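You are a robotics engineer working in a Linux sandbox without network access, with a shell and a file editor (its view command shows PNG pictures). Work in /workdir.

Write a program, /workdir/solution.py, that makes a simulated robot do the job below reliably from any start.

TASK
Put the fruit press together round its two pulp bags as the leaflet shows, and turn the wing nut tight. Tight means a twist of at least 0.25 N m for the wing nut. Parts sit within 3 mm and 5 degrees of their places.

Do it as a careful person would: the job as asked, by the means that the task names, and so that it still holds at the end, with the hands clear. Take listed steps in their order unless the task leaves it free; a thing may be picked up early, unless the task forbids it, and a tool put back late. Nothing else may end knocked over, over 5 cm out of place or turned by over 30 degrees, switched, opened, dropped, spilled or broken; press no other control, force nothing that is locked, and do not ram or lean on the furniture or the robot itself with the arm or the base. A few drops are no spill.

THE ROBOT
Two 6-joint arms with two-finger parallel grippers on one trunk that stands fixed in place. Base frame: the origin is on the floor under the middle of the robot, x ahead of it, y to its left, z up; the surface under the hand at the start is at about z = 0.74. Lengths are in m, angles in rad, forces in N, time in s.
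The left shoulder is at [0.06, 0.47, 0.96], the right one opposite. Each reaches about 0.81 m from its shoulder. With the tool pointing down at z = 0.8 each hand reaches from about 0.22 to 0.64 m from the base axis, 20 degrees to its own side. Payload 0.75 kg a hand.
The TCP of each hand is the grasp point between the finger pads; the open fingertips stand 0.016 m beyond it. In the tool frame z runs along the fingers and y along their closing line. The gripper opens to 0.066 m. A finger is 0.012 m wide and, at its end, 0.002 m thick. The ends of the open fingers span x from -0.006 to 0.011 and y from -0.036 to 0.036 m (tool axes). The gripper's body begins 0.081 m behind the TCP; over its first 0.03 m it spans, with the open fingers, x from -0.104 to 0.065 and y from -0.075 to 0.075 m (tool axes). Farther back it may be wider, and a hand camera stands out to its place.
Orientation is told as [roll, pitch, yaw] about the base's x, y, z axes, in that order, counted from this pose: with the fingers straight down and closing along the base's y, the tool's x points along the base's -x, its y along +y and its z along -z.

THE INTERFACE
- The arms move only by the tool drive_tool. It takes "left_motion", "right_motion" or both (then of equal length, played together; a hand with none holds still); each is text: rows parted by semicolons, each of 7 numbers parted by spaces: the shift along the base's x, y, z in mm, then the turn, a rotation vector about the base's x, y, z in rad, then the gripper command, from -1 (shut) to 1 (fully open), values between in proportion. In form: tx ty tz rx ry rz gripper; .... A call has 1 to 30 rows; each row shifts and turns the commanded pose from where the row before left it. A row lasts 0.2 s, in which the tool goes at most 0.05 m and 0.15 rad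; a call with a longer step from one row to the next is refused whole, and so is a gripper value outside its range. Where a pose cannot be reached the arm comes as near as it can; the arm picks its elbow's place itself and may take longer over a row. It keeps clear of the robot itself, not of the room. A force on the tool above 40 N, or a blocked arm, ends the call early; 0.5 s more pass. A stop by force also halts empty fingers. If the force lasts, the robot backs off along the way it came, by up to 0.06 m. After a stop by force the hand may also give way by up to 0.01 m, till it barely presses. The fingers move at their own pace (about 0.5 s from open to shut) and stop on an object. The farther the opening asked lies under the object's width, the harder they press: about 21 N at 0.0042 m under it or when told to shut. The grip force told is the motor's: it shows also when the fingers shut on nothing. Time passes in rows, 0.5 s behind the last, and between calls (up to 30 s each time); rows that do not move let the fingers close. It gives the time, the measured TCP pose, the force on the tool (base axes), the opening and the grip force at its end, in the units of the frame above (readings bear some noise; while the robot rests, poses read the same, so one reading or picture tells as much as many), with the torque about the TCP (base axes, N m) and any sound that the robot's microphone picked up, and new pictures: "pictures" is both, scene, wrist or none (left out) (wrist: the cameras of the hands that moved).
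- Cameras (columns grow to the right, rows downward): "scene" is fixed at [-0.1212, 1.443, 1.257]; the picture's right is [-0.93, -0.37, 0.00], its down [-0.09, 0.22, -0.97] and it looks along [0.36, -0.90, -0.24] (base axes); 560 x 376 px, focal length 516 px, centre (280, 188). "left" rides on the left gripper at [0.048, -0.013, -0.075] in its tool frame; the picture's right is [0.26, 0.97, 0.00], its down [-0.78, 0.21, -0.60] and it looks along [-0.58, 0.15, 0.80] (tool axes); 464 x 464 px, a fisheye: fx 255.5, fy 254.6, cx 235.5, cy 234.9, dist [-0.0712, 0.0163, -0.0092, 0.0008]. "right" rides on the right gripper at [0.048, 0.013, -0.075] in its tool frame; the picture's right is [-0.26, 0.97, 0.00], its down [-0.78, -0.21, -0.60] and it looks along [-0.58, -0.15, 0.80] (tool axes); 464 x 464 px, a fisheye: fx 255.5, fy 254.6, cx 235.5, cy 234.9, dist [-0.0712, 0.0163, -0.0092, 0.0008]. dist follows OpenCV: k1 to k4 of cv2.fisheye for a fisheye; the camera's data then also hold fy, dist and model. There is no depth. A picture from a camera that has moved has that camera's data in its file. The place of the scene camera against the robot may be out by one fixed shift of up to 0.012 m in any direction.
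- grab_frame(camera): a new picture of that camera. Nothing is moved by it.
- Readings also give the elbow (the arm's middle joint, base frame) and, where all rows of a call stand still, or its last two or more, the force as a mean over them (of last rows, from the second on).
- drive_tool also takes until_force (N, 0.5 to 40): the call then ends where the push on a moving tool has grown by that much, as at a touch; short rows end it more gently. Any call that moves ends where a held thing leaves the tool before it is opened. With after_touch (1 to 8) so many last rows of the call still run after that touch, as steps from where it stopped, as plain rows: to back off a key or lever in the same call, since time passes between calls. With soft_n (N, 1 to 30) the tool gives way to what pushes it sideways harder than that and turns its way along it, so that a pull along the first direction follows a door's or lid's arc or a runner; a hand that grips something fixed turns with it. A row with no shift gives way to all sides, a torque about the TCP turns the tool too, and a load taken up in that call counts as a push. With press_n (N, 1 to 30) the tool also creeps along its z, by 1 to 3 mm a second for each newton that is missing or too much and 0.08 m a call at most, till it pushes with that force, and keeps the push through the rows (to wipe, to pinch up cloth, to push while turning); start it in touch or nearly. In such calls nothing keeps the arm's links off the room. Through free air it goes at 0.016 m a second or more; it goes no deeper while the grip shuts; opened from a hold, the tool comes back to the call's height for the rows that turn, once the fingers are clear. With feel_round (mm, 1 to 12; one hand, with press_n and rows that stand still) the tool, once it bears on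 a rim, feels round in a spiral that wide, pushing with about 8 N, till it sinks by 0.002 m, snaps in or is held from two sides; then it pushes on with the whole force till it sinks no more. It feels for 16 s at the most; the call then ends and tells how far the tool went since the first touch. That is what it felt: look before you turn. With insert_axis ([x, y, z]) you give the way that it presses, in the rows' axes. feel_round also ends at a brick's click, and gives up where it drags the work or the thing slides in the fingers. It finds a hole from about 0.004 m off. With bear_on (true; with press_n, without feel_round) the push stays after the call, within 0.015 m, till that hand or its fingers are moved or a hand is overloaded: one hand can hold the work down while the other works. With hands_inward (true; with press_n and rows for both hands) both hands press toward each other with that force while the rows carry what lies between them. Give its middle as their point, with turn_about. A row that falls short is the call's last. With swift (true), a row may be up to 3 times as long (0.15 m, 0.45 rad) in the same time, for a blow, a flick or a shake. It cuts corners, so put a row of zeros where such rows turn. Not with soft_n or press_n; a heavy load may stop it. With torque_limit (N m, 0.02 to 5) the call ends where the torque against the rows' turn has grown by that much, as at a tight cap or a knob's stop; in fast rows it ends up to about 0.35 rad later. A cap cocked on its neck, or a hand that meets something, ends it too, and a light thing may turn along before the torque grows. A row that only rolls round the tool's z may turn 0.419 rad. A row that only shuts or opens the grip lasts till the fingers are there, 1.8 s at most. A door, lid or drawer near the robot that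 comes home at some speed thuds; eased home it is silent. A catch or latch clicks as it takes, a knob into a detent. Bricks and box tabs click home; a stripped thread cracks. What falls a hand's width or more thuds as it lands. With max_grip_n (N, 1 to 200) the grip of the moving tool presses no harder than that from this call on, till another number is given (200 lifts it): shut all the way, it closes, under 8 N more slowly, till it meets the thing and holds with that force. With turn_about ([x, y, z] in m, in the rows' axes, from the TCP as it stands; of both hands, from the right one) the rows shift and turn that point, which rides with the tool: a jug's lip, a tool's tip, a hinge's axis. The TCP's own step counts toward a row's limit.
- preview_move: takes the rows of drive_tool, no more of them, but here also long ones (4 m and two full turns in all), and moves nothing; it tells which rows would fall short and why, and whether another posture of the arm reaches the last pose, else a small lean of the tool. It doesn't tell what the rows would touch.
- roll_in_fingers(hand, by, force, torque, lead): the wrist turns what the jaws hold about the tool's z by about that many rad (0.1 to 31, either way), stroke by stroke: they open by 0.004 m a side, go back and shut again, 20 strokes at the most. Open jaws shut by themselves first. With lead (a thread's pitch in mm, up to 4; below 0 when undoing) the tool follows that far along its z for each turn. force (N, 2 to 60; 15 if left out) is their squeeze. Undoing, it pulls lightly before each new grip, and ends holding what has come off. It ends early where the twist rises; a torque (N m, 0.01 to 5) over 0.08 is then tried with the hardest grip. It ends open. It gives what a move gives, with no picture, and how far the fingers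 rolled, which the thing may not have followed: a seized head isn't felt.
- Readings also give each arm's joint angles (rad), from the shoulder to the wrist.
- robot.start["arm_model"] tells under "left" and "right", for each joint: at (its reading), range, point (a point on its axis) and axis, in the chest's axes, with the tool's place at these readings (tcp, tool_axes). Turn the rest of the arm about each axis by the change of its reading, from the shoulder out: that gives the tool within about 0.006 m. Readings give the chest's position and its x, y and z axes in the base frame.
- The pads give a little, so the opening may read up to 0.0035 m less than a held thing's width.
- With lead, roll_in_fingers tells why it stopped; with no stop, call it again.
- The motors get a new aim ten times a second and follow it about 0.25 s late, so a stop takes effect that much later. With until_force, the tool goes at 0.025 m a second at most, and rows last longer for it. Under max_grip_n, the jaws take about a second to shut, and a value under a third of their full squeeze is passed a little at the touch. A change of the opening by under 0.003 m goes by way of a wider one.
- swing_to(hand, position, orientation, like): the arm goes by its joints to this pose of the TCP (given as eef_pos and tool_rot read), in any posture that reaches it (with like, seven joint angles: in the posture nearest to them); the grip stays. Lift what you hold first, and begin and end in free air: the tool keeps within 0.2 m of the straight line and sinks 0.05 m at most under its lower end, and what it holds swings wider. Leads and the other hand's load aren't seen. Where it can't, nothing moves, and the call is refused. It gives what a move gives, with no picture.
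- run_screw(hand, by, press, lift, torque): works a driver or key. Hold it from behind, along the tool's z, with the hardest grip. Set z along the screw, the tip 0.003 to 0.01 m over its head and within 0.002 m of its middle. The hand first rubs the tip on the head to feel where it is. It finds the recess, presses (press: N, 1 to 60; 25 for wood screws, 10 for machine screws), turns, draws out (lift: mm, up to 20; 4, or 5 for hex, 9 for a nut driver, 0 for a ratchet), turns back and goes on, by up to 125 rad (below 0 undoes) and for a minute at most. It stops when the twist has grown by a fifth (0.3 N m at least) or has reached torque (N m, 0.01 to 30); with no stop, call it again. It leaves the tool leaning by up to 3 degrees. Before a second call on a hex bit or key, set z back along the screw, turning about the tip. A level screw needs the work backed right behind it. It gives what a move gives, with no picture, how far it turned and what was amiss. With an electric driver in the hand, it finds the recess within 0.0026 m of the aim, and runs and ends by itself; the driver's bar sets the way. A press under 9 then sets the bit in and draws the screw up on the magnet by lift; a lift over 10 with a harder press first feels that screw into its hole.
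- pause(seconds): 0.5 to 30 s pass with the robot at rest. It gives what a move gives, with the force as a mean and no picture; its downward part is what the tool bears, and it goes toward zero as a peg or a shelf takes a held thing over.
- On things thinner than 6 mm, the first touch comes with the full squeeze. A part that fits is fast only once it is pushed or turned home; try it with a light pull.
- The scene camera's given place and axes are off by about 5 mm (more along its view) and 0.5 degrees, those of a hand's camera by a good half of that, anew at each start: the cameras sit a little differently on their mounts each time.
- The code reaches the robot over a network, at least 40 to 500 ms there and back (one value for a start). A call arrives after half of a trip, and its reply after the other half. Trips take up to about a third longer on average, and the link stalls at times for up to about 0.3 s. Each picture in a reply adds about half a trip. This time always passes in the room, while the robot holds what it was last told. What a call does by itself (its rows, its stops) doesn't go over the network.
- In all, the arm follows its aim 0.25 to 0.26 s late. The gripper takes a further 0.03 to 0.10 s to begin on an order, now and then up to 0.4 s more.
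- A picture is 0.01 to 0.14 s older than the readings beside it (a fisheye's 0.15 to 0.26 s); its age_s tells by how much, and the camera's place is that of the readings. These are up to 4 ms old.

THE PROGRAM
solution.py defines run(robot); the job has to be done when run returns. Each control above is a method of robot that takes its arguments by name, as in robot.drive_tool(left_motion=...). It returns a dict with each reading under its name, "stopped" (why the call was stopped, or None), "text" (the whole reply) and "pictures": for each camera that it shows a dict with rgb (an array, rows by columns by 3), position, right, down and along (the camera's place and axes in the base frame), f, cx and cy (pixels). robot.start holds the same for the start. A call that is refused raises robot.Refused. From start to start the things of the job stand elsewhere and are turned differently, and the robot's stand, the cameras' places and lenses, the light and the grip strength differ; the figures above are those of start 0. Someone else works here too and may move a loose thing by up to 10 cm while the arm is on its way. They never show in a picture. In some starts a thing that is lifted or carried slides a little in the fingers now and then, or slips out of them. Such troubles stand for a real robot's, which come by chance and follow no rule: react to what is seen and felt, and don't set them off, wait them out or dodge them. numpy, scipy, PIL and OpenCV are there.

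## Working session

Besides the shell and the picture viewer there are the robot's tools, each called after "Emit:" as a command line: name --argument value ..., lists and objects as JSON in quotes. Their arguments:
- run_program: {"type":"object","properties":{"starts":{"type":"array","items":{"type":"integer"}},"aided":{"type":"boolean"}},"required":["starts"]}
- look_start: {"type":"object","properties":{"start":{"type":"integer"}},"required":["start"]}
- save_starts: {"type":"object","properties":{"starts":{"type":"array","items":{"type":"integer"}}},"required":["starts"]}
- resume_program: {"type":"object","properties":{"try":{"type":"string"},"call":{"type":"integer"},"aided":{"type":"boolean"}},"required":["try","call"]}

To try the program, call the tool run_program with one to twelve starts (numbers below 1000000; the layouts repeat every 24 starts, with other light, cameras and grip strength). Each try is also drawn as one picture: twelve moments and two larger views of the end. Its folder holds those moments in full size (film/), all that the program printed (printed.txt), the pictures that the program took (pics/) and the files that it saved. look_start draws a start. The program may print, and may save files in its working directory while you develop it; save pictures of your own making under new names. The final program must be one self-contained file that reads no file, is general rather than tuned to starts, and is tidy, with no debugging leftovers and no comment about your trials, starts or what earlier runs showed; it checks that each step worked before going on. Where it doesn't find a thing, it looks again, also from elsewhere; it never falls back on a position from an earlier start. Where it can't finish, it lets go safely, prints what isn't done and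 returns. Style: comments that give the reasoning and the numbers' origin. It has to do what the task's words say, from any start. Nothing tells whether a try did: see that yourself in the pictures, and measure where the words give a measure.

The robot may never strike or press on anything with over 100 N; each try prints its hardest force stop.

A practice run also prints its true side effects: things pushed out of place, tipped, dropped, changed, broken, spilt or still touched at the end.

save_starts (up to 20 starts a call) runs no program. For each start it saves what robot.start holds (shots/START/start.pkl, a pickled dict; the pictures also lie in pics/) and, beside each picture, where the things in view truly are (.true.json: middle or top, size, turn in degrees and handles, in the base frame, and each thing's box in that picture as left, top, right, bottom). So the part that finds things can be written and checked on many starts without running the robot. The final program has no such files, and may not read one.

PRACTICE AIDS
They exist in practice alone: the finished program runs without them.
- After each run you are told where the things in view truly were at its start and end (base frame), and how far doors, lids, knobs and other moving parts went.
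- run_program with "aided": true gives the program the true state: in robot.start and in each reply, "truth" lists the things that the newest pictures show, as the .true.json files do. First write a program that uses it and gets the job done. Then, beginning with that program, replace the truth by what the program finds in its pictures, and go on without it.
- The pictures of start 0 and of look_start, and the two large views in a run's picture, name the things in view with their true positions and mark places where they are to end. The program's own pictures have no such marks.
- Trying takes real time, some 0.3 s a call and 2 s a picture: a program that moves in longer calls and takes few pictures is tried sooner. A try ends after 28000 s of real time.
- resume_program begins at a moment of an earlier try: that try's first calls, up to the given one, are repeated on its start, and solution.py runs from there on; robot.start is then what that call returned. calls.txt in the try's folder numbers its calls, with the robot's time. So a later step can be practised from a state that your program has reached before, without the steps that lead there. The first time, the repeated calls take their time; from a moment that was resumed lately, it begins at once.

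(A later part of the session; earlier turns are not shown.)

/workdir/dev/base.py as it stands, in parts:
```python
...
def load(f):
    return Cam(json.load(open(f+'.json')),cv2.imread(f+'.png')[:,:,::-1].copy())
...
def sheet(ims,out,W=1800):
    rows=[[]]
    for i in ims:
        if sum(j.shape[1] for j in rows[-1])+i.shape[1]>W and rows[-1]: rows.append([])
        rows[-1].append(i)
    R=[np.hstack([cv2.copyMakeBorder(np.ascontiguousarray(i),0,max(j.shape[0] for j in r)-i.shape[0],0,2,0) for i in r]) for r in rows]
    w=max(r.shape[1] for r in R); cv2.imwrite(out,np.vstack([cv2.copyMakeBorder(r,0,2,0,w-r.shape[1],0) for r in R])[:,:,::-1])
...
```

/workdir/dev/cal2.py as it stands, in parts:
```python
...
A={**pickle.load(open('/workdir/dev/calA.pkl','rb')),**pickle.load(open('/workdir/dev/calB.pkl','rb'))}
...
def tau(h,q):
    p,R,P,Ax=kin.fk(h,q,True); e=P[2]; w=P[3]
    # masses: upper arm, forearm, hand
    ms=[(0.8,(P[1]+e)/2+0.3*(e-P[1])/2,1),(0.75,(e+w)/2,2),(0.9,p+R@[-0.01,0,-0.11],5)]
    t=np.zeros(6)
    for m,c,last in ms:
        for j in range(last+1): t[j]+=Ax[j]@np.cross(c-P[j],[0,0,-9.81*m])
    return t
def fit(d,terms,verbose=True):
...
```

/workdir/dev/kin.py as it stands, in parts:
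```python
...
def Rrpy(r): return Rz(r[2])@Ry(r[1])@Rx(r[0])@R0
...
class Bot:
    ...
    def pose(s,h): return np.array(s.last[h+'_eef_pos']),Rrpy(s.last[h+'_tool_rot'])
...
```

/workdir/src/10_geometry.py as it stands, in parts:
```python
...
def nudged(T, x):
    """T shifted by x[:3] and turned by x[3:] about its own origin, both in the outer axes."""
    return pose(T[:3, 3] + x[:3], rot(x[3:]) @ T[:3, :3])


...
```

```bash
cd /workdir; time python dev/cal2.py off,tau,base off,tau,base,sin,cos 2>&1 | cut -c1-260
```

```text
== off,tau,base
r rms [0.42 0.42 0.3  2.21 2.36 2.08] mount [-3.5 -0.   1.4 -2.5  0.5 -4.9] base [-15.3  -4.1   0.9  -1.1  -0.4  -4.9]
      off[ -8.   5.  13.  36.  -2. -51.] tau[ 0. -0. -4. -0.  5. -2.]
l rms [0.44 0.28 0.54 3.32 2.39 1.79] mount [-1.3 -1.7 -2.4  0.3 -1.5 -2.9] base [-27.4   4.5   3.8   3.5   5.5   5. ]
      off[ -6.  -3.  25.   7. -50. -44.] tau[-0. -0. -5.  5. 15. -0.]
r rms [0.27 0.29 0.48 2.96 3.29 1.89] mount [ 1.4  0.9 -0.5  0.1 -5.2 -4.8] base [-13.    0.6  -0.5   3.4  -0.9  -4.2]
      off[ -6.  -2.   7.  35.   1. -52.] tau[ 0.  0. -2.  3.  4.  4.]
l rms [0.29 0.38 0.71 2.34 1.83 2.02] mount [-3.4 -2.  -0.8  0.4  1.2 -2.6] base [-25.    5.5   0.4   3.4   3.3   4.9]
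      off[ -8.   6.  28.   8. -50. -44.] tau[  0.  -1.  -7.  -8.   4. -39.]
r rms [0.29 0.26 0.33 4.14 2.42 1.33] mount [ 0.5  1.4  0.2 -0.5 -4.6 -5.2] base [-13.6   1.2  -0.2   2.5  -1.2  -4.3]
      off[ -9.   0.   3.  36.   2. -51.] tau[ 0.  0. -1.  2.  1.  9.]
l rms [0.35 0.28 0.35 2.29 2.44 1.92] mount [-1.1  0.5 -2.9 -0.8  2.1 -4. ] base [-27.9   3.4   2.    2.8   7.    5. ]
      off[ -6.  -6.  20.   8. -49. -42.] tau[ -0.  -0.  -3.   1.   5. -15.]
r rms [0.33 0.29 0.29 2.17 1.71 1.43] mount [ 1.5 -0.2 -7.7  2.4 -0.2 -4.5] base [-12.6  -0.2   0.2   2.2  -1.7  -4.2]
      off[ -7.   2.  13.  35.   1. -59.] tau[-0.  0. -4.  3.  4.  2.]
l rms [0.43 0.6  0.86 2.27 1.61 1.57] mount [-1.6  2.5  0.4 -1.5 -1.7 -5.3] base [-22.7   1.4  -2.1   2.    2.5   4.7]
      off[ -5. -16.  14.   6. -45. -46.] tau[-0.  1. -2.  2.  8. -9.]
r rms [0.38 0.36 0.58 3.53 1.81 1.7 ] mount [ 5.6  2.2 -7.2  1.1 -7.6 -5.2] base [-12.2   0.6   1.2   3.5  -2.1  -4.1]
      off[ -6.   0.  -2.  35.  -0. -55.] tau[ -0.   0.   0.   1.   1. -11.]
l rms [0.37 0.36 0.83 3.19 2.55 1.45] mount [ 1.9  1.6 -1.4  0.  -2.6 -4.8] base [-24.2   0.1   2.8  -0.8   1.9   4.7]
      off[ -5.   7.   1.   8. -46. -38.] tau[ 0. -1. -0.  5.  4. 25.]
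== off,tau,base,sin,cos
r rms [0.35 0.24 0.35 2.21 2.01 1.57] mount [-3.3  0.1  2.1 -2.3  0.  -4.9] base [-12.6  -0.5  -1.4   1.1  -2.3  -4.2]
      off[ -6.  -2.  -6.  36.   9. -51.] tau[-0. -2.  2. -5. -1. -4.] sin[ 3. 26. -1. -3.  0.  0.] cos[-9.  4. -8. -0. -2. -0.]
l rms [0.17 0.2  0.48 2.89 2.53 2.1 ] mount [-1.3 -1.8 -1.6  0.  -0.  -2.7] base [-21.9  -2.6   0.8  -1.2   1.8   4.6]
      off[  2. -15.   8.   3. -36. -43.] tau[ -0.  -1.   1. -10.  -1.  -4.] sin[ 14.  17.  -1. -11.  -2.   1.] cos[ 5.  2. -4.  5.  4. -1.]
r rms [0.19 0.29 0.26 2.43 1.93 1.86] mount [ 1.2  0.9 -0.2  0.6 -4.9 -4.9] base [-12.2   1.9  -3.    3.1  -1.   -4.2]
      off[-13.  -6.   7.  33.   2. -53.] tau[-0. -1. -1.  2. -1.  0.] sin[11. 11. -0.  3.  5.  0.] cos[-5. -0. -3.  3.  2.  0.]
l rms [0.26 0.35 0.6  1.72 1.46 1.59] mount [-3.3 -2.   1.5  0.4  0.2 -2.6] base [-20.5   0.7  -0.3   0.1  -0.2   4.5]
      off[ -7. -12.   1.   7. -36. -44.] tau[ -0.  -4.   2.  -4.  -4. -51.] sin[ 7. 43. -4.  0. -4.  1.] cos[ 8. 24. -7.  0.  0. -0.]
r rms [0.25 0.21 0.22 3.38 2.56 1.75] mount [ 0.4  1.4  0.5 -0.5 -4.2 -5.1] base [-13.8   0.9  -1.9   1.4  -0.1  -4. ]
      off[  2. -15.  12.  37.  10. -50.] tau[  0.   4.  -3.  -3.  -4. -23.] sin[ -4. -21.   5.   0.  -4.   2.] cos[-13. -15.  -3.  -1.  -4.  -0.]
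l rms [0.21 0.26 0.32 2.38 2.25 1.85] mount [-1.   0.4 -0.8 -1.   3.  -4. ] base [-21.3  -2.7   0.5  -1.9   2.1   5. ]
      off[ 14. -27. -17.   3. -24. -42.] tau[  0.  -5.   8.  -9. -10.  -6.] sin[ 23.  52.  -4. -10. -11.   0.] cos[-5. 31. -5.  5.  2. -1.]
r rms [0.2  0.33 0.23 2.66 1.85 1.04] mount [ 1.4 -0.2 -6.3  2.4 -0.7 -4.4] base [-11.1   1.    0.4   3.1  -2.6  -4.1]
      off[-13. -13.  -2.  36.   9. -58.] tau[ 0. -1.  1.  8.  2. 11.] sin[ 9. 19. -1.  4. -3. -1.] cos[-2. 11. -7. -1. -5. -0.]
l rms [0.18 0.23 0.42 2.08 1.74 1.34] mount [-1.7  3.   3.8 -1.5 -2.1 -5.4] base [-23.5  -1.2   2.   -1.6   1.4   4.3]
      off[-12.  -8. -22.   6. -31. -46.] tau[ 0.  2.  4.  2. -1. -8.] sin[ 0.  6.  7. -1. -3.  1.] cos[ 11. -12. -17.   2.  -9.  -1.]
r rms [0.22 0.26 0.43 3.25 2.   1.51] mount [ 5.7  2.2 -6.1  1.1 -7.8 -5.2] base [-11.6   1.6   0.1   4.   -2.6  -4. ]
      off[ -8. -30.   8.  34.   6. -55.] tau[-0.  5. -2. -4. -1.  3.] sin[  6. -17.  -0.  -2.   1.  -1.] cos[-6. -2. -8.  2. -2. -0.]
l rms [0.24 0.34 0.59 2.79 1.66 1.62] mount [ 1.9  1.8 -0.6  0.8 -2.  -4.7] base [-20.6  -6.6  -0.9  -4.2   0.    4.6]
      off[  8. -19.  15.   3. -35. -35.] tau[ 0.  2. -2. -7.  0.  5.] sin[19.  0. -2. -8.  3.  2.] cos[ 3. -2. -6.  4.  2. -1.]
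real	0m32.341s
user	0m32.509s
sys	0m0.032s
```

```bash
cd /workdir; cat > dev/cal4.py <<'E'
__name__='x'
exec(open('/workdir/dev/cal2.py').read())
def fit2(D,terms,shared=()):
    ds=[[x for x in D if x['h']==h][:-1] for h in('right','left')]; pre=[]
    for d in ds:
        h=d[0]['h']; M=np.mean([inv(x['tool'])@x['read'] for x in d],0); M[:3,:3]=Rotation.from_matrix(M[:3,:3]).as_matrix()
        Q=np.array([x['q'] for x in d]); TA=np.array([tau(h,q) for q in Q]); SG=np.array([np.sign(x['qc']-x['qp']) if x['qp'] is not None else np.zeros(6) for x in d])
        pre.append((h,M,Q,{'off':np.ones_like(Q),'tau':TA,'sgn':np.tanh(TA/0.05)*[0,0,0,1,1,1],'dir':SG,'q':Q-Q.mean(0)}))
    n=6+6*len(terms)
    PR=dict(off=[.03]*6,tau=[.001,.01,.01,.02,.02,.03],sgn=[.01]*6,dir=[.01]*6,q=[.03]*6)
    pr=np.r_[[.05,.05,.001,.001,.001,.01],np.tile(np.r_[[0.003]*3,[0.005]*3,np.concatenate([PR[t] for t in terms])],2)]
    C=pose([.45,.02,.82])
    def res(x):
        r=[]
        for k,(d,(h,M,Q,F)) in enumerate(zip(ds,pre)):
            y=x[6+k*n:6+(k+1)*n]; dq=sum(F[t]*y[6+6*i:12+6*i] for i,t in enumerate(terms))
            for q,e,o in zip(Q,dq,d):
                T=pose(*kin.fk(h,q+e))@nudged(M,y[:6]); r.append(gap(inv(T)@nudged(C,x[:6]),inv(o['true'])@C)/[.0003,.0003,.0005,.003,.003,.002])
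        return np.r_[np.ravel(r),x/pr]
    s=least_squares(res,np.zeros(len(pr)),loss='soft_l1',f_scale=2); r=res(s.x)[:-len(pr)].reshape(-1,6)*[.3,.3,.5,3,3,2]
    print('pan',np.round(s.x[:6]*1000,1),'rms',np.round(1.48*np.median(np.abs(r),0),2),'max',np.round(np.abs(r).max(0),1))
    for k in range(2):
        y=s.x[6+k*n:6+(k+1)*n]; print('   mount',np.round(y[:6]*1000,1),*[t+str(np.round(y[6+6*i:12+6*i]*1000,0)) for i,t in enumerate(terms)])
for t in sys.argv[1:]:
  print('==',t)
  for s,D in A.items(): fit2(D,t.split(','))
E
time python dev/cal4.py off off,tau off,tau,sgn,dir off,tau,q | cut -c1-250
```

```text
== off
pan [22.7 -1.7  0.7  0.6 -1.4 -6.7] rms [0.54 0.37 0.5  2.33 2.38 1.85] max [1.3 1.3 1.8 8.2 7.5 5.6]
   mount [-3.5  0.1  0.6 -2.4  0.6 -1.3] off[-24.  -0.  -3.  35.   1. -58.]
   mount [-1.3 -1.4 -5.7  1.1  0.2 -0.7] off[ -3.  -1.   2.   7. -44. -42.]
pan [22.1 -2.6  2.  -2.1 -1.9 -7.5] rms [0.48 0.38 0.63 2.36 2.43 1.61] max [1.8 1.5 1.6 6.6 5.6 3.7]
   mount [ 1.5  1.  -1.6 -0.1 -5.3 -1.3] off[-23.  -0.  -3.  34.   3. -60.]
   mount [-3.3 -1.8 -0.9  0.5 -0.5 -0.6] off[ -5.  -2.   2.   6. -45. -42.]
pan [21.7 -2.1  1.4 -0.4 -3.  -5.8] rms [0.37 0.3  0.4  2.83 2.37 1.83] max [ 1.4  0.8  1.9 12.1  9.   5.6]
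   mount [ 0.5  1.6  0.5 -0.4 -4.7 -1.4] off[-23.  -2.  -1.  35.   2. -58.]
   mount [-1.4  0.8 -4.6  0.1  3.6 -1. ] off[ -5.  -4.   6.   7. -46. -43.]
pan [21.7 -1.9  1.7  0.6 -2.1 -6.2] rms [0.48 0.42 0.65 2.46 1.81 1.78] max [ 2.1  1.5  1.9 10.2  6.3  3.9]
   mount [ 1.5 -0.2 -8.   2.1 -0.5 -1.2] off[-23.  -2.  -2.  35.   2. -67.]
   mount [-1.4  2.9  0.2 -1.4 -1.6 -1.4] off[ -4.  -3.   2.   7. -42. -49.]
pan [21.8 -1.5  1.8  0.5 -2.  -7.6] rms [0.46 0.44 0.73 3.08 1.81 1.96] max [ 1.2  2.3  1.8  9.2  6.6 11.4]
   mount [ 5.7  2.2 -7.6  0.6 -8.  -1.3] off[-22.  -1.  -3.  35.   2. -62.]
   mount [ 2.1  2.1 -3.7  0.8 -2.2 -1.2] off[ -4.  -2.   3.   7. -43. -38.]
== off,tau
pan [22.1 -1.3  0.4  0.5 -1.2 -6.3] rms [0.54 0.35 0.43 2.58 2.2  1.71] max [1.1 0.9 1.8 8.4 7.1 5.3]
   mount [-3.5  0.1  0.6 -2.4  0.6 -1.3] off[-23.  -0.   9.  36.   0. -58.] tau[ 0. -0. -3.  0.  1. -8.]
   mount [-1.3 -1.5 -4.8  1.  -0.4 -0.7] off[ -4.  -8.  28.   7. -45. -43.] tau[ 0.  0. -6.  4. 10. -3.]
pan [21.4 -2.8  2.8 -2.1 -1.8 -7.5] rms [0.43 0.4  0.56 2.55 2.14 2.1 ] max [1.8 1.5 1.8 8.5 5.6 4.1]
   mount [ 1.4  1.  -1.7 -0.  -5.1 -1.3] off[-23.  -5.  13.  34.   3. -59.] tau[ 0.  0. -3.  1.  4. -3.]
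   mount [-3.2 -1.7 -2.1  0.6  0.4 -0.6] off[ -6.  -2.  28.   7. -47. -42.] tau[  0.   0.  -6.  -6.  -0. -41.]
pan [20.9 -1.6  1.5 -0.1 -2.6 -5.3] rms [0.36 0.31 0.4  2.53 2.41 1.73] max [ 1.3  0.9  1.8 12.   8.8  5.1]
   mount [ 0.5  1.6  0.4 -0.4 -4.7 -1.3] off[-21.  -3.   2.  35.   2. -57.] tau[ 0.  0. -1.  0.  1. 16.]
   mount [-1.3  0.8 -4.2 -0.   3.2 -1.1] off[ -5. -10.  24.   7. -45. -44.] tau[ -0.   0.  -4.   3.   2. -21.]
pan [20.2 -1.4  1.8  0.2 -1.1 -6.6] rms [0.37 0.39 0.44 2.31 1.85 1.64] max [ 2.4  1.3  1.5 10.   6.2  4.3]
   mount [ 1.5 -0.1 -8.2  2.3 -0.2 -1.2] off[-20.  -5.  14.  35.   2. -64.] tau[ 0.  0. -4.  1.  2. -1.]
   mount [-1.6  2.8  0.6 -1.3 -1.6 -1.3] off[ -5. -17.  18.   7. -45. -48.] tau[ -0.   1.  -2.   4.   9. -17.]
pan [20.9 -1.8  2.2 -0.2 -2.1 -7.7] rms [0.41 0.38 0.64 3.   1.6  1.88] max [ 1.2  2.4  2.   9.3  5.8 10.7]
   mount [ 5.7  2.4 -8.3  0.9 -7.8 -1.4] off[-21.  -7.  -8.  34.   1. -61.] tau[ 0.  1.  2. -2. -3. -7.]
   mount [ 2.1  2.  -3.3  0.7 -2.5 -1.2] off[ -5.  -4.   9.   7. -42. -39.] tau[ 0. -0. -1.  4.  0. 24.]
== off,tau,sgn,dir
pan [21.9 -0.8  0.3  0.4 -1.4 -5.5] rms [0.46 0.37 0.41 2.22 2.24 1.35] max [1.2 0.9 1.7 8.  7.3 5.3]
   mount [-3.5  0.1  0.8 -2.4  0.7 -1.3] off[-22.  -0.  14.  35.  -2. -58.] tau[ 0.  0. -4. -1.  1.  4.] sgn[ 0.  0.  0.  0.  3. -1.] dir[ 0. -0.  0.  0. -0.  0.]
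   mount [-1.2 -1.5 -4.1  0.8 -0.9 -0.7] off[ -3. -12.  33.   7. -45. -43.] tau[ 0.  1. -6.  2. 12.  0.] sgn[ 0. -0.  0.  1.  0. -1.] dir[ 1. -0.  0.  0.  0.  1.]
pan [21.3 -2.9  2.7 -2.3 -2.  -7.4] rms [0.37 0.31 0.51 2.42 2.37 2.19] max [1.7 1.2 1.9 8.7 5.8 3.9]
   mount [ 1.4  0.9 -1.5 -0.1 -5.1 -1.3] off[-23.  -6.  18.  34.   3. -59.] tau[  0.   0.  -5.  -2.   6. -10.] sgn[ 0. -0.  0.  1. -1.  1.] dir[ 0. -0. -0.  0. -0. -0.]
   mount [-3.1 -1.7 -2.2  0.7  0.5 -0.6] off[ -6.  -2.  30.   7. -47. -42.] tau[ 0.  0. -6. -6. -1. -2.] sgn[-0. -0. -0. -0. -1. -4.] dir[ 0.  0. -0. -0.  0.  1.]
pan [20.4 -1.3  1.6 -0.2 -2.3 -4.6] rms [0.28 0.28 0.42 2.25 2.5  1.93] max [ 1.4  0.9  1.8 12.   8.7  5. ]
   mount [ 0.5  1.6  0.2 -0.5 -4.8 -1.3] off[-20.  -3.   2.  35.  -3. -57.] tau[ 0.  0. -1. -2.  0. -3.] sgn[0. 0. 0. 1. 5. 1.] dir[-0. -0. -0. -0.  0.  0.]
   mount [-1.3  0.7 -3.9 -0.1  3.  -1.1] off[ -6. -14.  18.   7. -40. -46.] tau[ 0.  1. -2.  3.  4. -3.] sgn[ 0. -0.  0.  0. -5. -2.] dir[ 0.  0. -0. -0.  0. -0.]
pan [20.  -1.7  1.6 -0.3 -0.9 -6.8] rms [0.38 0.3  0.46 1.89 1.96 1.46] max [ 2.3  1.3  1.7 10.1  5.9  3.1]
   mount [ 1.6 -0.1 -8.2  2.4 -0.3 -1.2] off[-20.  -7.  13.  35.   4. -64.] tau[ 0.  0. -3. -0.  4. -2.] sgn[-0.  0.  0.  0. -3.  1.] dir[ 0.  0.  0. -0.  0. -1.]
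   mount [-1.7  2.8  0.9 -1.5 -1.6 -1.3] off[ -6. -19.  15.   6. -44. -49.] tau[ 0.  1. -1. -0. 11. -1.] sgn[ 0.  0. -0.  1. -2. -4.] dir[ 0. -0.  0. -0.  0.  0.]
pan [20.7 -1.4  2.4 -0.  -1.9 -7.4] rms [0.35 0.38 0.67 2.83 1.68 1.71] max [1.1 2.3 2.  9.  6.1 9.8]
   mount [ 5.7  2.4 -8.3  0.8 -7.7 -1.4] off[-20.  -7.  -5.  34.  -3. -61.] tau[-0.  1.  1. -2. -3. -1.] sgn[-0.  0.  0. -0.  4.  1.] dir[ 0. -0. -0.  0. -0. -1.]
   mount [ 2.2  1.9 -3.   0.5 -2.7 -1.2] off[ -5.  -7.  10.   7. -41. -39.] tau[ 0.  0. -1.  2. -0.  0.] sgn[-0.  0.  0.  1.  1.  1.] dir[ 1. -0.  0.  0.  0.  0.]
== off,tau,q
pan [20.3 -0.2  1.2  1.  -0.4 -5.3] rms [0.27 0.23 0.42 2.67 2.38 1.53] max [1.2 0.8 1.3 8.1 7.1 4.7]
   mount [-3.4  0.1  2.3 -2.5 -0.1 -1.3] off[-20.   6.  -4.  36.   6. -56.] tau[ 0. -1. -0. -3.  2. -3.] q[ 8. 16.  7. -1.  2. -0.]
   mount [-1.3 -1.7 -2.1  0.4  0.5 -0.7] off[ -4. -16.  14.   7. -36. -44.] tau[  0.   0.  -2. -13.   1.  -7.] q[ 14.  10.   4. -13.  -4.   1.]
pan [19.7 -2.6  3.2 -1.6 -0.9 -7.4] rms [0.27 0.36 0.43 2.19 2.12 1.56] max [1.3 1.5 1.8 9.2 5.4 4. ]
   mount [ 1.2  1.   0.   0.2 -5.  -1.3] off[-21.  -4.  -2.  35.   7. -58.] tau[ 0. -1.  1.  3. -2. -8.] q[10. 10.  2.  3. -0. -0.]
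   mount [-3.3 -1.9  0.7  0.4 -0.3 -0.7] off[ -8. -31.  33.   7. -39. -44.] tau[  0.   3.  -8.  -3.   2. -46.] q[11. -4.  6.  2.  1.  0.]
pan [20.1 -1.   1.8  0.4 -2.3 -5.3] rms [0.32 0.23 0.38 2.56 2.09 2.03] max [ 0.8  0.8  1.5 11.7  8.5  4.7]
   mount [ 0.3  1.6  1.5 -0.5 -4.6 -1.3] off[-20. -17.   5.  35.   5. -55.] tau[ -0.   2.  -2.  -1.  -1. -20.] q[ 7. -0.  6.  1.  3.  1.]
   mount [-1.2  0.7 -1.6 -0.3  3.3 -1. ] off[ -6. -46.  31.   7. -37. -44.] tau[ -0.   4.  -6.  -4.   3. -20.] q[ 11. -11.   5.  -5.  -0.   0.]
pan [20.2 -2.   1.6  0.4 -1.2 -7.6] rms [0.21 0.28 0.36 2.5  1.74 1.42] max [ 2.3  1.1  1.5 10.6  6.5  3.4]
   mount [ 1.5 -0.1 -6.4  2.3 -0.7 -1.2] off[-20. -17.  12.  35.   5. -64.] tau[ 0.  1. -3.  4.  1.  6.] q[ 7.  2.  6.  2.  2. -0.]
   mount [-1.8  3.2  2.9 -1.2 -1.3 -1.4] off[ -8. -11. -16.   7. -36. -50.] tau[ 0.  0.  5.  3.  2. -6.] q[10. 20. 15. -0.  7.  0.]
pan [20.2  0.   2.8  1.1 -1.5 -6.7] rms [0.21 0.31 0.52 3.   1.73 1.56] max [1.4 2.2 1.8 8.8 5.6 9.5]
   mount [ 5.7  2.3 -7.   0.7 -7.9 -1.3] off[-19. -21.  -0.  35.   7. -60.] tau[-0.  3. -2. -6. -2. 11.] q[ 7. -2.  8. -0.  2. -1.]
   mount [ 1.9  2.  -0.2  0.7 -2.4 -1.2] off[ -5. -15.   1.   7. -32. -39.] tau[  0.   0.   1.  -5.  -0. -15.] q[13.  7.  4. -7. -1.  1.]
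real	2m31.769s
user	3m13.003s
sys	0m0.056s
```

```bash
cd /workdir
cat > dev/fr.py <<'E'
__name__='x'
exec(open('/workdir/dev/cal2.py').read())
for s in A:
  L=pickle.load(open(f'/workdir/runs/007_start{s}/log.pkl','rb'))
  for h in('right','left'):
    R=[]
    for a,b in zip(L[1:-8],L[2:-8]):
        qa,qb=kin.ik(h,*a['cmd'][h]),kin.ik(h,*b['cmd'][h])
        if norm(qa-qb)<1e-6 or '0 0 0 0 0 0' not in b['call'][1][h+'_motion']: continue
        q=kin.ik(h,np.array(b[h+'_eef_pos']),kin.Rrpy(b[h+'_tool_rot'])); q2=kin.q6(h,b[h+'_joint angles'])
        R.append((qb-qa,q-qb,tau(h,q),q2-q))
    dq,e,ta,dd=np.array(R).transpose(1,0,2); out=[]
    for j in range(6):
        ok=np.abs(dq[:,j])>0.05; sg=np.sign(dq[ok,j]); t=ta[ok,j]
        X=np.c_[1+0*t,t,sg,sg*np.abs(t)][:,[0,1,2,3] if j in(1,2,4) else [0,1,2] if j==3 else [0,2]]
        c=np.linalg.lstsq(X,e[ok,j]*1000,rcond=None)[0]; out.append('%s~%.1f'%(np.round(c,1),np.std(e[ok,j]*1000-X@c)))
    print(s,h[0],*out)
print(np.round(dd.std(0)*1000,2),np.round(dd.mean(0)*1000,2),ta.min(0),ta.max(0))
E
python dev/fr.py; python - <<'E'
import json
print(json.load(open('/workdir/shots/2/pics/000_scene.true.json')) if 0 else '')
import glob; f=sorted(glob.glob('/workdir/shots/2/pics/*.true.json')); print(f); 
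for t in json.load(open(f[-1])): print(t)
E
```

```text
2 r [-4.4 -2.7]~7.8 [-79.5  12.2 -60.8   6.6]~15.3 [-697.6  167.7  137.4  -35.4]~32.0 [ 7.9 -8.7 -9.5]~26.0 [ 52.  -96.6 -14.3  26.1]~25.8 [-5.1  0.8]~26.2
2 l [ 2.  -2.6]~5.9 [-36.2   6.7 -11.7   0.2]~10.5 [-455.   116.9  260.6  -69.2]~13.9 [ -7.9 -46.6  -7.2]~11.2 [  29.3 -127.5    1.6  -50.2]~13.2 [ 3.8 -5. ]~8.3
26 r [-4.9 -2. ]~7.2 [-96.9  15.7 -61.3   6.4]~22.9 [-880.4  212.9  572.4 -145.6]~38.1 [ 17.9 -23.6 -13.6]~24.7 [ 63.9 -73.7   6.5 -57. ]~25.5 [-14.7  -2.9]~26.8
26 l [ 2.8 -3.4]~6.4 [-32.6   7.5 -15.5   0.7]~15.0 [-609.3  152.9  198.4  -52.1]~21.7 [ -1.3 -54.9 -13.3]~18.0 [ 24.6 -30.2   2.4 -22.1]~21.3 [5.6 1.9]~16.4
50 r [-5.1  0.4]~8.0 [-240.6   30.4 -206.9   22.7]~31.6 [-1109.8   282.1   900.3  -235.2]~36.7 [  8.6 -24.5  -4.7]~20.0 [  56.1 -158.8   38.5 -233.8]~41.6 [-7.2 -0.4]~16.9
50 l [ 0.9 -1.8]~5.2 [-24.7   5.1 -11.1   0.3]~12.5 [-357.9   89.9  138.   -36.5]~21.1 [ -1.3 -28.4  -3.6]~14.9 [ 24.5 -81.    3.7 -33.1]~18.2 [ 1.  -2.8]~11.1
74 r [-7.2 -0.8]~7.2 [ -7.    1.7 -11.4   0.4]~15.4 [-372.9   91.7 -157.8   38. ]~30.5 [14.8  2.2 -5.8]~17.8 [ 24.2 -36.8   8.7 -38. ]~27.2 [-14.2  -1.1]~14.9
74 l [ 1.8 -2.5]~4.6 [-21.4   5.3  -0.9  -2. ]~5.1 [-164.3   42.    20.1   -7.3]~16.7 [ -4.2 -39.1  -3.9]~10.1 [ 10.  -31.4  -0.8  -9. ]~12.2 [ 1.  -5.2]~9.9
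98 r [-6.7 -1.1]~7.7 [-172.4   23.  -146.6   16.7]~19.6 [-905.3  225.8 1182.2 -301.8]~18.8 [17.6 -3.8  0.3]~22.9 [  57.8 -142.9   26.3 -149.5]~36.6 [-11.3   0.4]~29.6
98 l [-2.3 -1.2]~4.9 [-37.7   7.1  -5.8  -1.2]~11.9 [-225.6   58.6  306.   -81.8]~19.6 [  4.4 -27.4  -1.2]~9.9 [ 12.4   4.3   1.9 -32.8]~23.2 [-3. -4.]~10.0
[0.71 0.83 1.29 1.02 1.41 1.23] [-0.03  0.27 -0.36 -0.24  0.24  1.1 ] [ 0.      4.0381  3.5897 -0.6351 -0.0424 -0.0412] [0.     9.0556 4.089  0.387  0.3491 0.0441]

['/workdir/shots/2/pics/000_left.true.json', '/workdir/shots/2/pics/000_right.true.json', '/workdir/shots/2/pics/000_scene.true.json']
time_s
things
```

```bash
cd /workdir; cat > dev/fr2.py <<'E'
__name__='x'
exec(open('/workdir/dev/cal2.py').read())
s=int(sys.argv[1]); h=sys.argv[2]
L=pickle.load(open(f'/workdir/runs/007_start{s}/log.pkl','rb'))
for i,(a,b) in enumerate(zip(L[1:-8],L[2:-8])):
    qa,qb=kin.ik(h,*a['cmd'][h]),kin.ik(h,*b['cmd'][h])
    if norm(qa-qb)<1e-6: continue
    q=kin.ik(h,np.array(b[h+'_eef_pos']),kin.Rrpy(b[h+'_tool_rot']))
    print(i+2,b['call'][1][h+'_motion'].count(';')+1,'dt %.1f'%(b['t']-a['t']),np.round(qb-qa,2),np.round((q-qb)*1000),np.round(1000*(np.array(b[h+'_eef_pos'])-b['cmd'][h][0])))
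print(b['text'])
E
python dev/fr2.py 50 right
```

```text
2 6 dt 1.8 [-0.22 -0.51  0.78  0.   -0.3  -0.92] [ -8.  17. -25.  20.  23.  -6.] [1. 2. 1.]
3 10 dt 2.7 [-0.11 -0.01  0.29  0.55 -0.7  -1.07] [ -8.  20. -26.   8.  53.  -4.] [-2.  0. -2.]
4 1 dt 0.9 [0.06 0.   0.   0.   0.   0.  ] [-11.  18. -23.  10.  46.  -5.] [-0. -1. -2.]
5 3 dt 1.2 [-0.06  0.    0.   -0.    0.   -0.  ] [-10.  16. -20.  14.  49.  -9.] [-2. -0. -2.]
6 1 dt 0.9 [-0.06  0.   -0.    0.   -0.    0.  ] [-12.  16. -20.  19.  45. -13.] [-1. -0. -1.]
7 3 dt 1.2 [ 0.06 -0.    0.   -0.    0.    0.  ] [-16.  16. -18.  24.  46. -16.] [-0. -1. -1.]
8 1 dt 0.9 [ 0.    0.    0.    0.06 -0.    0.  ] [-16.  16. -19.  10.  47. -11.] [ 1. -3. -2.]
9 3 dt 1.3 [ 0.    0.    0.   -0.06  0.    0.  ] [-16.  15. -20.  19.  47. -12.] [ 0. -2. -1.]
10 1 dt 0.9 [ 0.    0.    0.   -0.06  0.   -0.  ] [-16.  15. -18.  31.  50. -20.] [-2. -1. -1.]
11 3 dt 1.2 [0.   0.   0.   0.06 0.   0.  ] [-15.  15. -19.  17.  51. -16.] [-1. -2. -2.]
12 22 dt 5.1 [ 0.5   0.68 -1.27 -0.67  0.78  3.25] [  9.  14. -23. -24.  29.  -1.] [-1. -2. -1.]
13 22 dt 5.2 [-0.02 -0.2   0.49 -0.42 -0.18 -2.61] [ -4.  29. -35.  39.  29. -30.] [-3.  2. -9.]
14 10 dt 2.7 [-0.35 -0.09 -0.04  0.64 -0.17 -1.45] [ -2.  66. -77.   2.  97.   6.] [ -1.  -1. -16.]
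15 18 dt 4.3 [ 0.25 -0.23  0.49 -0.38 -0.14  2.53] [ -9.   6.   1.  17.  -1. -24.] [ 1. -1. -4.]
16 20 dt 4.7 [-0.26  0.44 -0.93  0.32  0.61 -2.72] [   4.  133. -262.    0.  180.    9.] [-2.  1.  1.]
17 10 dt 2.8 [ 0.09 -0.75  1.49 -0.33 -1.3  -0.35] [  5.  13. -43.  13.  87.  -9.] [ 0. -2.  0.]
18 27 dt 6.1 [ 0.32  0.73 -1.29 -0.06  1.15  3.59] [ -2. -13.  23.  -2.  -9. -11.] [ 0. -3.  0.]
19 1 dt 0.9 [ 0.   -0.06  0.    0.   -0.   -0.  ] [-2. 13. 25. -4. -8. -8.] [  1.  -2. -15.]
20 3 dt 1.2 [ 0.    0.06  0.   -0.    0.    0.  ] [ -1. -19.  23.  -4. -13.  -5.] [ 1. -2.  4.]
23 1 dt 0.9 [0.   0.   0.   0.   0.06 0.  ] [ -0. -15.  22.  -4. -12.  -5.] [ 0. -2.  2.]
24 3 dt 1.2 [ 0.    0.    0.    0.   -0.06  0.  ] [ -1. -12.  19.  -4.  -9.  -5.] [ 0. -2.  1.]
25 1 dt 0.9 [ 0.    0.    0.    0.   -0.06  0.  ] [ -0. -11.  19.  -4.  -1.  -5.] [-0. -3.  1.]
26 3 dt 1.2 [ 0.    0.    0.   -0.    0.06  0.  ] [ -0.  -8.  15.  -3. -12.  -5.] [ 1. -1.  0.]
27 15 dt 3.8 [-0.52  0.06 -0.24  0.57  0.15 -2.12] [  -8.  100. -196.   26.  131.   29.] [ 0. -1.  1.]
28 27 dt 6.1 [ 0.4  -0.4   0.85 -0.61 -0.83  3.76] [  9.  31. -30. -28.  50.  13.] [ 1. -1. -9.]
29 17 dt 4.1 [ 0.08  0.11 -0.22  0.21  0.46 -2.09] [ -8. -16.  22.  12.  -4.  -4.] [-0. -5.  1.]
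30 8 dt 2.3 [-0.32 -0.1   0.16  0.29 -0.3  -1.03] [-11.  21. -16.  27.  29. -18.] [ 0. -1. -7.]
31 21 dt 4.9 [ 0.03  0.03 -0.02 -0.06  0.08  2.69] [  6.   0.  -7. -29.  30.  14.] [-1. -5.  0.]
32 18 dt 4.4 [ 0.18  0.11 -0.29 -0.12  0.38 -2.  ] [-10.  -9.  10.  17.   7.  -3.] [-0. -4.  1.]
33 16 dt 3.9 [ 0.13 -0.11  0.25 -0.43 -0.26 -1.61] [-10.  37. -53.  39.  60. -35.] [ 0. -1. -7.]
34 1 dt 1.0 [-0.    0.   -0.06 -0.   -0.    0.  ] [-10.  38. -36.  35.  60. -37.] [ -0.  -3. -13.]
35 3 dt 1.2 [0.   0.   0.06 0.   0.   0.  ] [-11.  33. -43.  34.  51. -36.] [ 1. -1. -7.]
38 1 dt 1.0 [0.   0.   0.   0.   0.   0.06] [-10.  33. -43.  33.  59. -48.] [ 0. -3. -7.]
39 3 dt 1.3 [ 0.    0.    0.    0.    0.   -0.06] [-10.  31. -42.  33.  58. -27.] [ 0. -3. -7.]
40 1 dt 0.9 [ 0.    0.    0.    0.    0.   -0.06] [-10.  31. -42.  32.  57. -29.] [ 0. -3. -7.]
41 3 dt 1.2 [0.   0.   0.   0.   0.   0.06] [ -8.  31. -42.  32.  59. -38.] [-0. -3. -7.]
42 30 dt 6.9 [-0.21 -0.23  0.48  0.56 -0.68  3.79] [ 23.  20. -30. -77.  54. -68.] [-3.  2. -5.]
44 14 dt 3.5 [-0.24  0.6  -1.15  0.37  1.15 -1.55] [  3. -20.  36.  -6. -12.   8.] [-3. -2. -0.]
45 14 dt 3.5 [ 0.1  -0.48  0.97 -0.32 -0.98 -1.25] [-16.  14.  -8.  44.  25. -33.] [ 0. -2. -6.]
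46 9 dt 2.5 [-0.02  0.37 -0.85  0.04  0.97 -0.82] [ -5.  37. -73.  22.  75.  13.] [-3. -1.  2.]
47 27 dt 6.1 [ 0.25 -0.06  0.28 -0.51 -0.41  3.7 ] [  6.  29. -26. -24.  40.  -2.] [ 1. -2. -8.]
48 14 dt 3.6 [ 0.07  0.11 -0.33  0.07  0.34 -1.68] [ -3. -21.  37.  -0. -13.   5.] [-0. -4. -0.]
49 7 dt 2.1 [ 0.12 -0.42  0.87 -0.26 -0.61  0.09] [ -5.   5.   5.  14.  -5. -23.] [ 0. -1. -5.]
50 12 dt 3.1 [-0.49  0.25 -0.45  0.79  0.29 -1.93] [ -9.  11. -20.  23.  47.  -3.] [-3. -3.  0.]
51 7 dt 2.1 [-0.05  0.01  0.08  0.15 -0.26 -0.75] [ -2.  17. -48.   2.  69.  10.] [-3. -0.  4.]
52 10 dt 2.7 [ 0.05  0.05 -0.26 -0.3   0.4   1.15] [-16.   5. -11.  28.  30. -14.] [-0. -5.  0.]
53 16 dt 3.9 [-0.06 -0.11  0.2   0.23 -0.1   1.87] [  9.   6.   9. -20.  -7.  10.] [-1.  1. -7.]
54 15 dt 3.7 [-0.14 -0.65  0.79 -0.33 -0.08 -1.43] [-14.  -0. -18.  30.  27. -24.] [-1.  0.  5.]
59 6 dt 1.9 [-0.63 -0.03  0.02  0.    0.18 -0.11] [-16.   3. -20.  24.  27. -20.] [-0.  0.  5.]
t: 269.3
left_eef_pos: [0.3483, 0.2978, 1.0303]
left_tool_rot: [-0.007, -0.171, -0.525]
left_force: [1.7, -2.4, -0.5]
left_mean force: [1.49, -1.97, -0.25]
left_wrist_torque: [-0.04, -0.1, 0.06]
left_opening: 0.0659
left_finger_force: 0.1
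left_joint angles: [0.536, -0.182, 0.0, 1.881, 0.005, 1.272, 0.007]
left_elbow: [0.064, 0.4678, 1.266]
right_eef_pos: [0.3478, -0.5005, 1.0361]
right_tool_rot: [0.025, 0.005, 0.002]
right_force: [0.1, -0.7, -0.3]
right_mean force: [0.1, 0.1, 0.05]
right_wrist_torque: [0.0, 0.02, -0.02]
right_opening: 0.0659
right_finger_force: 0.0
right_joint angles: [-0.12, -0.22, 0.0, 1.89, 0.023, 1.48, -0.126]
right_elbow: [0.053, -0.469, 1.2661]
left joints allow a turn about the tool's z of: [2.967, -2.967]
chest position: [-0.0001, -0.0, 0.96]
chest axes: [[1.0, 0.0, 0.0], [0.0, 1.0, 0.0], [0.0, 0.0, 1.0]]
```

```bash
cd /workdir; cat > dev/fr.py <<'E'
__name__='x'
exec(open('/workdir/dev/cal2.py').read())
for s in A:
  L=pickle.load(open(f'/workdir/runs/007_start{s}/log.pkl','rb'))
  for h in('right','left'):
    S=[(a['cmd'][h],b['cmd'][h],kin.ik(h,np.array(b[h+'_eef_pos']),kin.Rrpy(b[h+'_tool_rot']))) for a,b in zip(L[1:-8],L[2:-8]) if norm(a['cmd'][h][0]-b['cmd'][h][0])>0.02 and '0 0 0 0 0 0' in b['call'][1][h+'_motion']]
    S=[x for x in S if x[2][2]>0.7]
    TA=np.array([tau(h,x[2]) for x in S])
    def res(x):
        r=[]
        for (a,b,q),t in zip(S,TA):
            qa,qb=[kin.ik(h,c[0]+x[:3],c[1]@rot(x[3:6])) for c in(a,b)]; d=qb-qa
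            m=x[6:12]*t+np.sign(d)*(x[12:18]+x[18:24]*np.abs(t))
            r.append((q-qb-m)*(np.abs(d)>0.05))
        return np.array(r)
    pr=np.r_[[.02]*6,[.003]*6,[.01]*6,[.002]*6]
    o=least_squares(lambda x:np.r_[res(x).ravel()/0.001,x/pr],np.zeros(24),loss='soft_l1'); x=o.x*1000
    print(s,h[0],'off',np.round(x[:6],1),'sag',np.round(x[6:12],2),'fr',np.round(x[12:18],1),'frl',np.round(x[18:],2),'rms',np.round(res(o.x).std(0)*1000,1))
E
python dev/fr.py
```

```text
Traceback (most recent call last):
  File "/workdir/dev/fr.py", line 17, in <module>
    o=least_squares(lambda x:np.r_[res(x).ravel()/0.001,x/pr],np.zeros(24),loss='soft_l1'); x=o.x*1000
  File "/workdir/dev/fr.py", line 17, in <lambda>
    o=least_squares(lambda x:np.r_[res(x).ravel()/0.001,x/pr],np.zeros(24),loss='soft_l1'); x=o.x*1000
                                   ~~~^^^
  File "/workdir/dev/fr.py", line 12, in res
    qa,qb=[kin.ik(h,c[0]+x[:3],c[1]@rot(x[3:6])) for c in(a,b)]; d=qb-qa
                                                                   ~~^~~
TypeError: unsupported operand type(s) for -: 'NoneType' and 'NoneType'
```

```bash
cd /workdir; sed -i 's/S=\[x for x in S if x\[2\]\[2\]>0.7\]/S=[x for x in S if x[2][2]>0.8 and kin.ik(h,*x[0])[2]>0.8 and kin.ik(h,*x[1])[2]>0.8]/; s/loss=.soft_l1.); x=o.x/loss="soft_l1",x_scale=0.001); x=o.x/' dev/fr.py; python dev/fr.py 2>&1 | tail -12
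```

```text
2 r off [  0.7   0.6  12.1 -21.9 -14.    2.3] sag [ 0.    2.47  2.97 17.21 -2.32  0.57] fr [ -3.3 -14.7  -7.4  -1.    0.3  -4. ] frl [-0.    0.25 -0.57 -1.23 -3.51 -0.12] rms [2.5 2.1 4.1 2.4 3.5 5.7]
2 l off [ -0.4  -0.5   7.3   6.2 -19.8   1.6] sag [ 0.    3.03  1.9   2.74 12.76  0.13] fr [-4.8 -2.5 -4.3 -5.2 -0.6 -7.1] frl [ 0.   -1.05 -0.73  0.09 -0.11  0.17] rms [1.2 1.5 4.1 1.7 2.6 2.7]
26 r off [  0.1   1.7  12.5 -23.7 -14.5  -2.2] sag [ 0.    1.72  4.01  3.68  2.09 -0.29] fr [-3.1 -4.5 -2.9 -2.3 -4.5 -4.9] frl [ 0.   -0.7  -1.89 -0.89 -1.35 -0.3 ] rms [2.5 3.3 5.6 2.  3.7 3.9]
26 l off [  0.9  -0.4   6.    6.5 -17.1   0.7] sag [ 0.    2.75  2.54  4.05  0.51 -0.2 ] fr [-2.6 -8.4 -3.6 -0.1  1.  -4.7] frl [-0.   -0.18 -0.63 -3.73 -0.86 -0.05] rms [2.8 2.4 4.4 1.9 2.9 3.2]
50 r off [ -1.4  -1.1  12.8 -23.2 -13.1  -0.9] sag [-0.    3.17  2.57 10.17  0.88  0.36] fr [-3.6  1.5 -2.4 -1.7 -1.7 -4.7] frl [ 0.   -1.82 -0.96  0.37 -0.13  0.15] rms [1.7 1.9 4.7 2.2 3.1 1.5]
50 l off [  0.2  -0.7   8.    7.4 -19.    0.6] sag [-0.    2.68  2.83  8.47  2.88  0.12] fr [-2.9 -9.5 -4.1 -3.3 -2.5 -6.4] frl [ 0.   -0.3  -0.79 -0.36 -0.01 -0.04] rms [2.5 1.8 3.5 2.4 2.3 3.8]
74 r off [ -0.9  -2.    9.3 -22.1  -8.6  -2.8] sag [-0.    2.79  0.47  1.49 15.11 -0.22] fr [-3.6 -3.3  2.6 -4.3  0.2 -7.3] frl [ 0.   -1.19 -2.51  0.88 -6.28 -0.1 ] rms [2.1 2.9 5.5 2.3 2.3 4. ]
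74 l off [ -0.4   0.5   4.7   5.4 -13.4  -0.9] sag [0.   3.27 1.09 1.85 1.33 0.12] fr [-3.6 -4.3 -3.9 -1.2 -0.1 -6.3] frl [-0.   -1.13 -0.57 -3.47 -1.1  -0.04] rms [3.  3.3 6.4 4.  3.5 5.7]
98 r off [ -0.    0.7  13.2 -24.9 -16.1   1.1] sag [-0.    2.32  3.05  5.58  2.14  0.43] fr [ -3.4 -15.6  -2.6  -3.5  -0.8  -6.1] frl [-0.    0.4  -1.39  0.84 -6.72  0.36] rms [2.6 2.7 5.7 3.1 3.  3.1]
98 l off [ -0.6   2.2   6.2   3.  -23.9  -0.5] sag [ 0.    3.31 -0.38 16.5  29.27 -0.26] fr [-4.3 -9.6 -3.2 -2.4  2.5 -8.2] frl [ 0.   -0.3  -0.12  0.68  0.95 -0.32] rms [2.3 2.6 3.6 2.2 3.2 4. ]
```

```bash
cd /workdir; cat > dev/cal5.py <<'E'
__name__='x'
exec(open('/workdir/dev/cal2.py').read())
for s in A:
  L=pickle.load(open(f'/workdir/runs/007_start{s}/log.pkl','rb'))
  for h in('right','left'):
    d=[x for x in A[s] if x['h']==h][:-1]
    Ms=np.array([inv(x['tool'])@x['read'] for x in d]); M=Ms.mean(0); M[:3,:3]=Rotation.from_matrix(M[:3,:3]).as_matrix()
    qs={}
    qs['tool']=np.array([x['q'] for x in d])
    qs['cam']=np.array([kin.ik(h,(x['read']@inv(M))[:3,3],(x['read']@inv(M))[:3,:3]) for x in d])
    qs['joint']=np.array([kin.q6(h,L[x['i']][h+'_joint angles']) for x in d])
    qs['t+c']=(qs['tool']+qs['cam'])/2
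    out=[]
    for k,Q in qs.items():
        o,r=fit([dict(x,q=q) for x,q in zip(d,Q)],['off','base'],False); out.append(k+str(np.round(np.sqrt((np.minimum(np.abs(r[:,:3]),1.5)**2).mean(0)),2)))
    print(s,h[0],*out,'M sd',np.round(np.std([gap(m,M) for m in Ms],0)*1000,2))
for i in (3,4,5,6,7): print(L[i]['right_joint angles'],L[i]['right_eef_pos'],L[i]['right_tool_rot'],'| left',L[i]['left_joint angles'],L[i]['left_eef_pos'],L[i]['left_tool_rot'])
print({k:v for k,v in L[3]['pictures']['right'].items() if k!='rgb'})
E
python dev/cal5.py
```

```text
2 r tool[0.43 0.39 0.37] cam[0.42 0.38 0.36] joint[0.58 0.57 0.54] t+c[0.4  0.37 0.36] M sd [0.51 0.46 0.2  0.81 0.58 0.52]
2 l tool[0.45 0.3  0.58] cam[0.39 0.28 0.59] joint[0.48 0.35 0.64] t+c[0.4  0.28 0.58] M sd [0.42 0.61 0.15 0.62 0.66 0.67]
26 r tool[0.46 0.45 0.44] cam[0.47 0.46 0.46] joint[0.56 0.56 0.51] t+c[0.46 0.45 0.44] M sd [0.36 0.28 0.24 1.11 1.5  0.67]
26 l tool[0.47 0.42 0.63] cam[0.4  0.44 0.56] joint[0.66 0.57 0.64] t+c[0.43 0.42 0.59] M sd [0.3  0.43 0.2  1.37 1.27 0.67]Traceback (most recent call last):
  File "/workdir/dev/cal5.py", line 10, in <module>
    qs['cam']=np.array([kin.ik(h,(x['read']@inv(M))[:3,3],(x['read']@inv(M))[:3,:3]) for x in d])
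              ~~~~~~~~^^^^^^^^^^^^^^^^^^^^^^^^^^^^^^^^^^^^^^^^^^^^^^^^^^^^^^^^^^^^^^^^^^^^^^^^^^^
ValueError: setting an array element with a sequence. The requested array has an inhomogeneous shape after 1 dimensions. The detected shape was (38,) + inhomogeneous part.
```

```bash
cd /workdir; cat > dev/fg.py <<'E'
exec(open('/workdir/dev/base.py').read())
L=pickle.load(open('/workdir/runs/007_start50/log.pkl','rb'))
idx=[i for i,r in enumerate(L) if 'right' in r.get('pictures',{})]
ims=[]
for i in idx[-6:-1]:
    print(i,L[i]['right_opening']); im=L[i]['pictures']['right']['rgb']; ims.append((255*(im/255.)**0.55).astype(np.uint8)[::-1,::-1])
sheet([cv2.resize(ims[k],None,fx=1.3,fy=1.3) for k in (4,0,3)],'/workdir/v/a.png',1900)
E
python dev/fg.py
```

```text
54 0.0429
55 0.02
56 0.0081
57 0.0
58 0.0659
```

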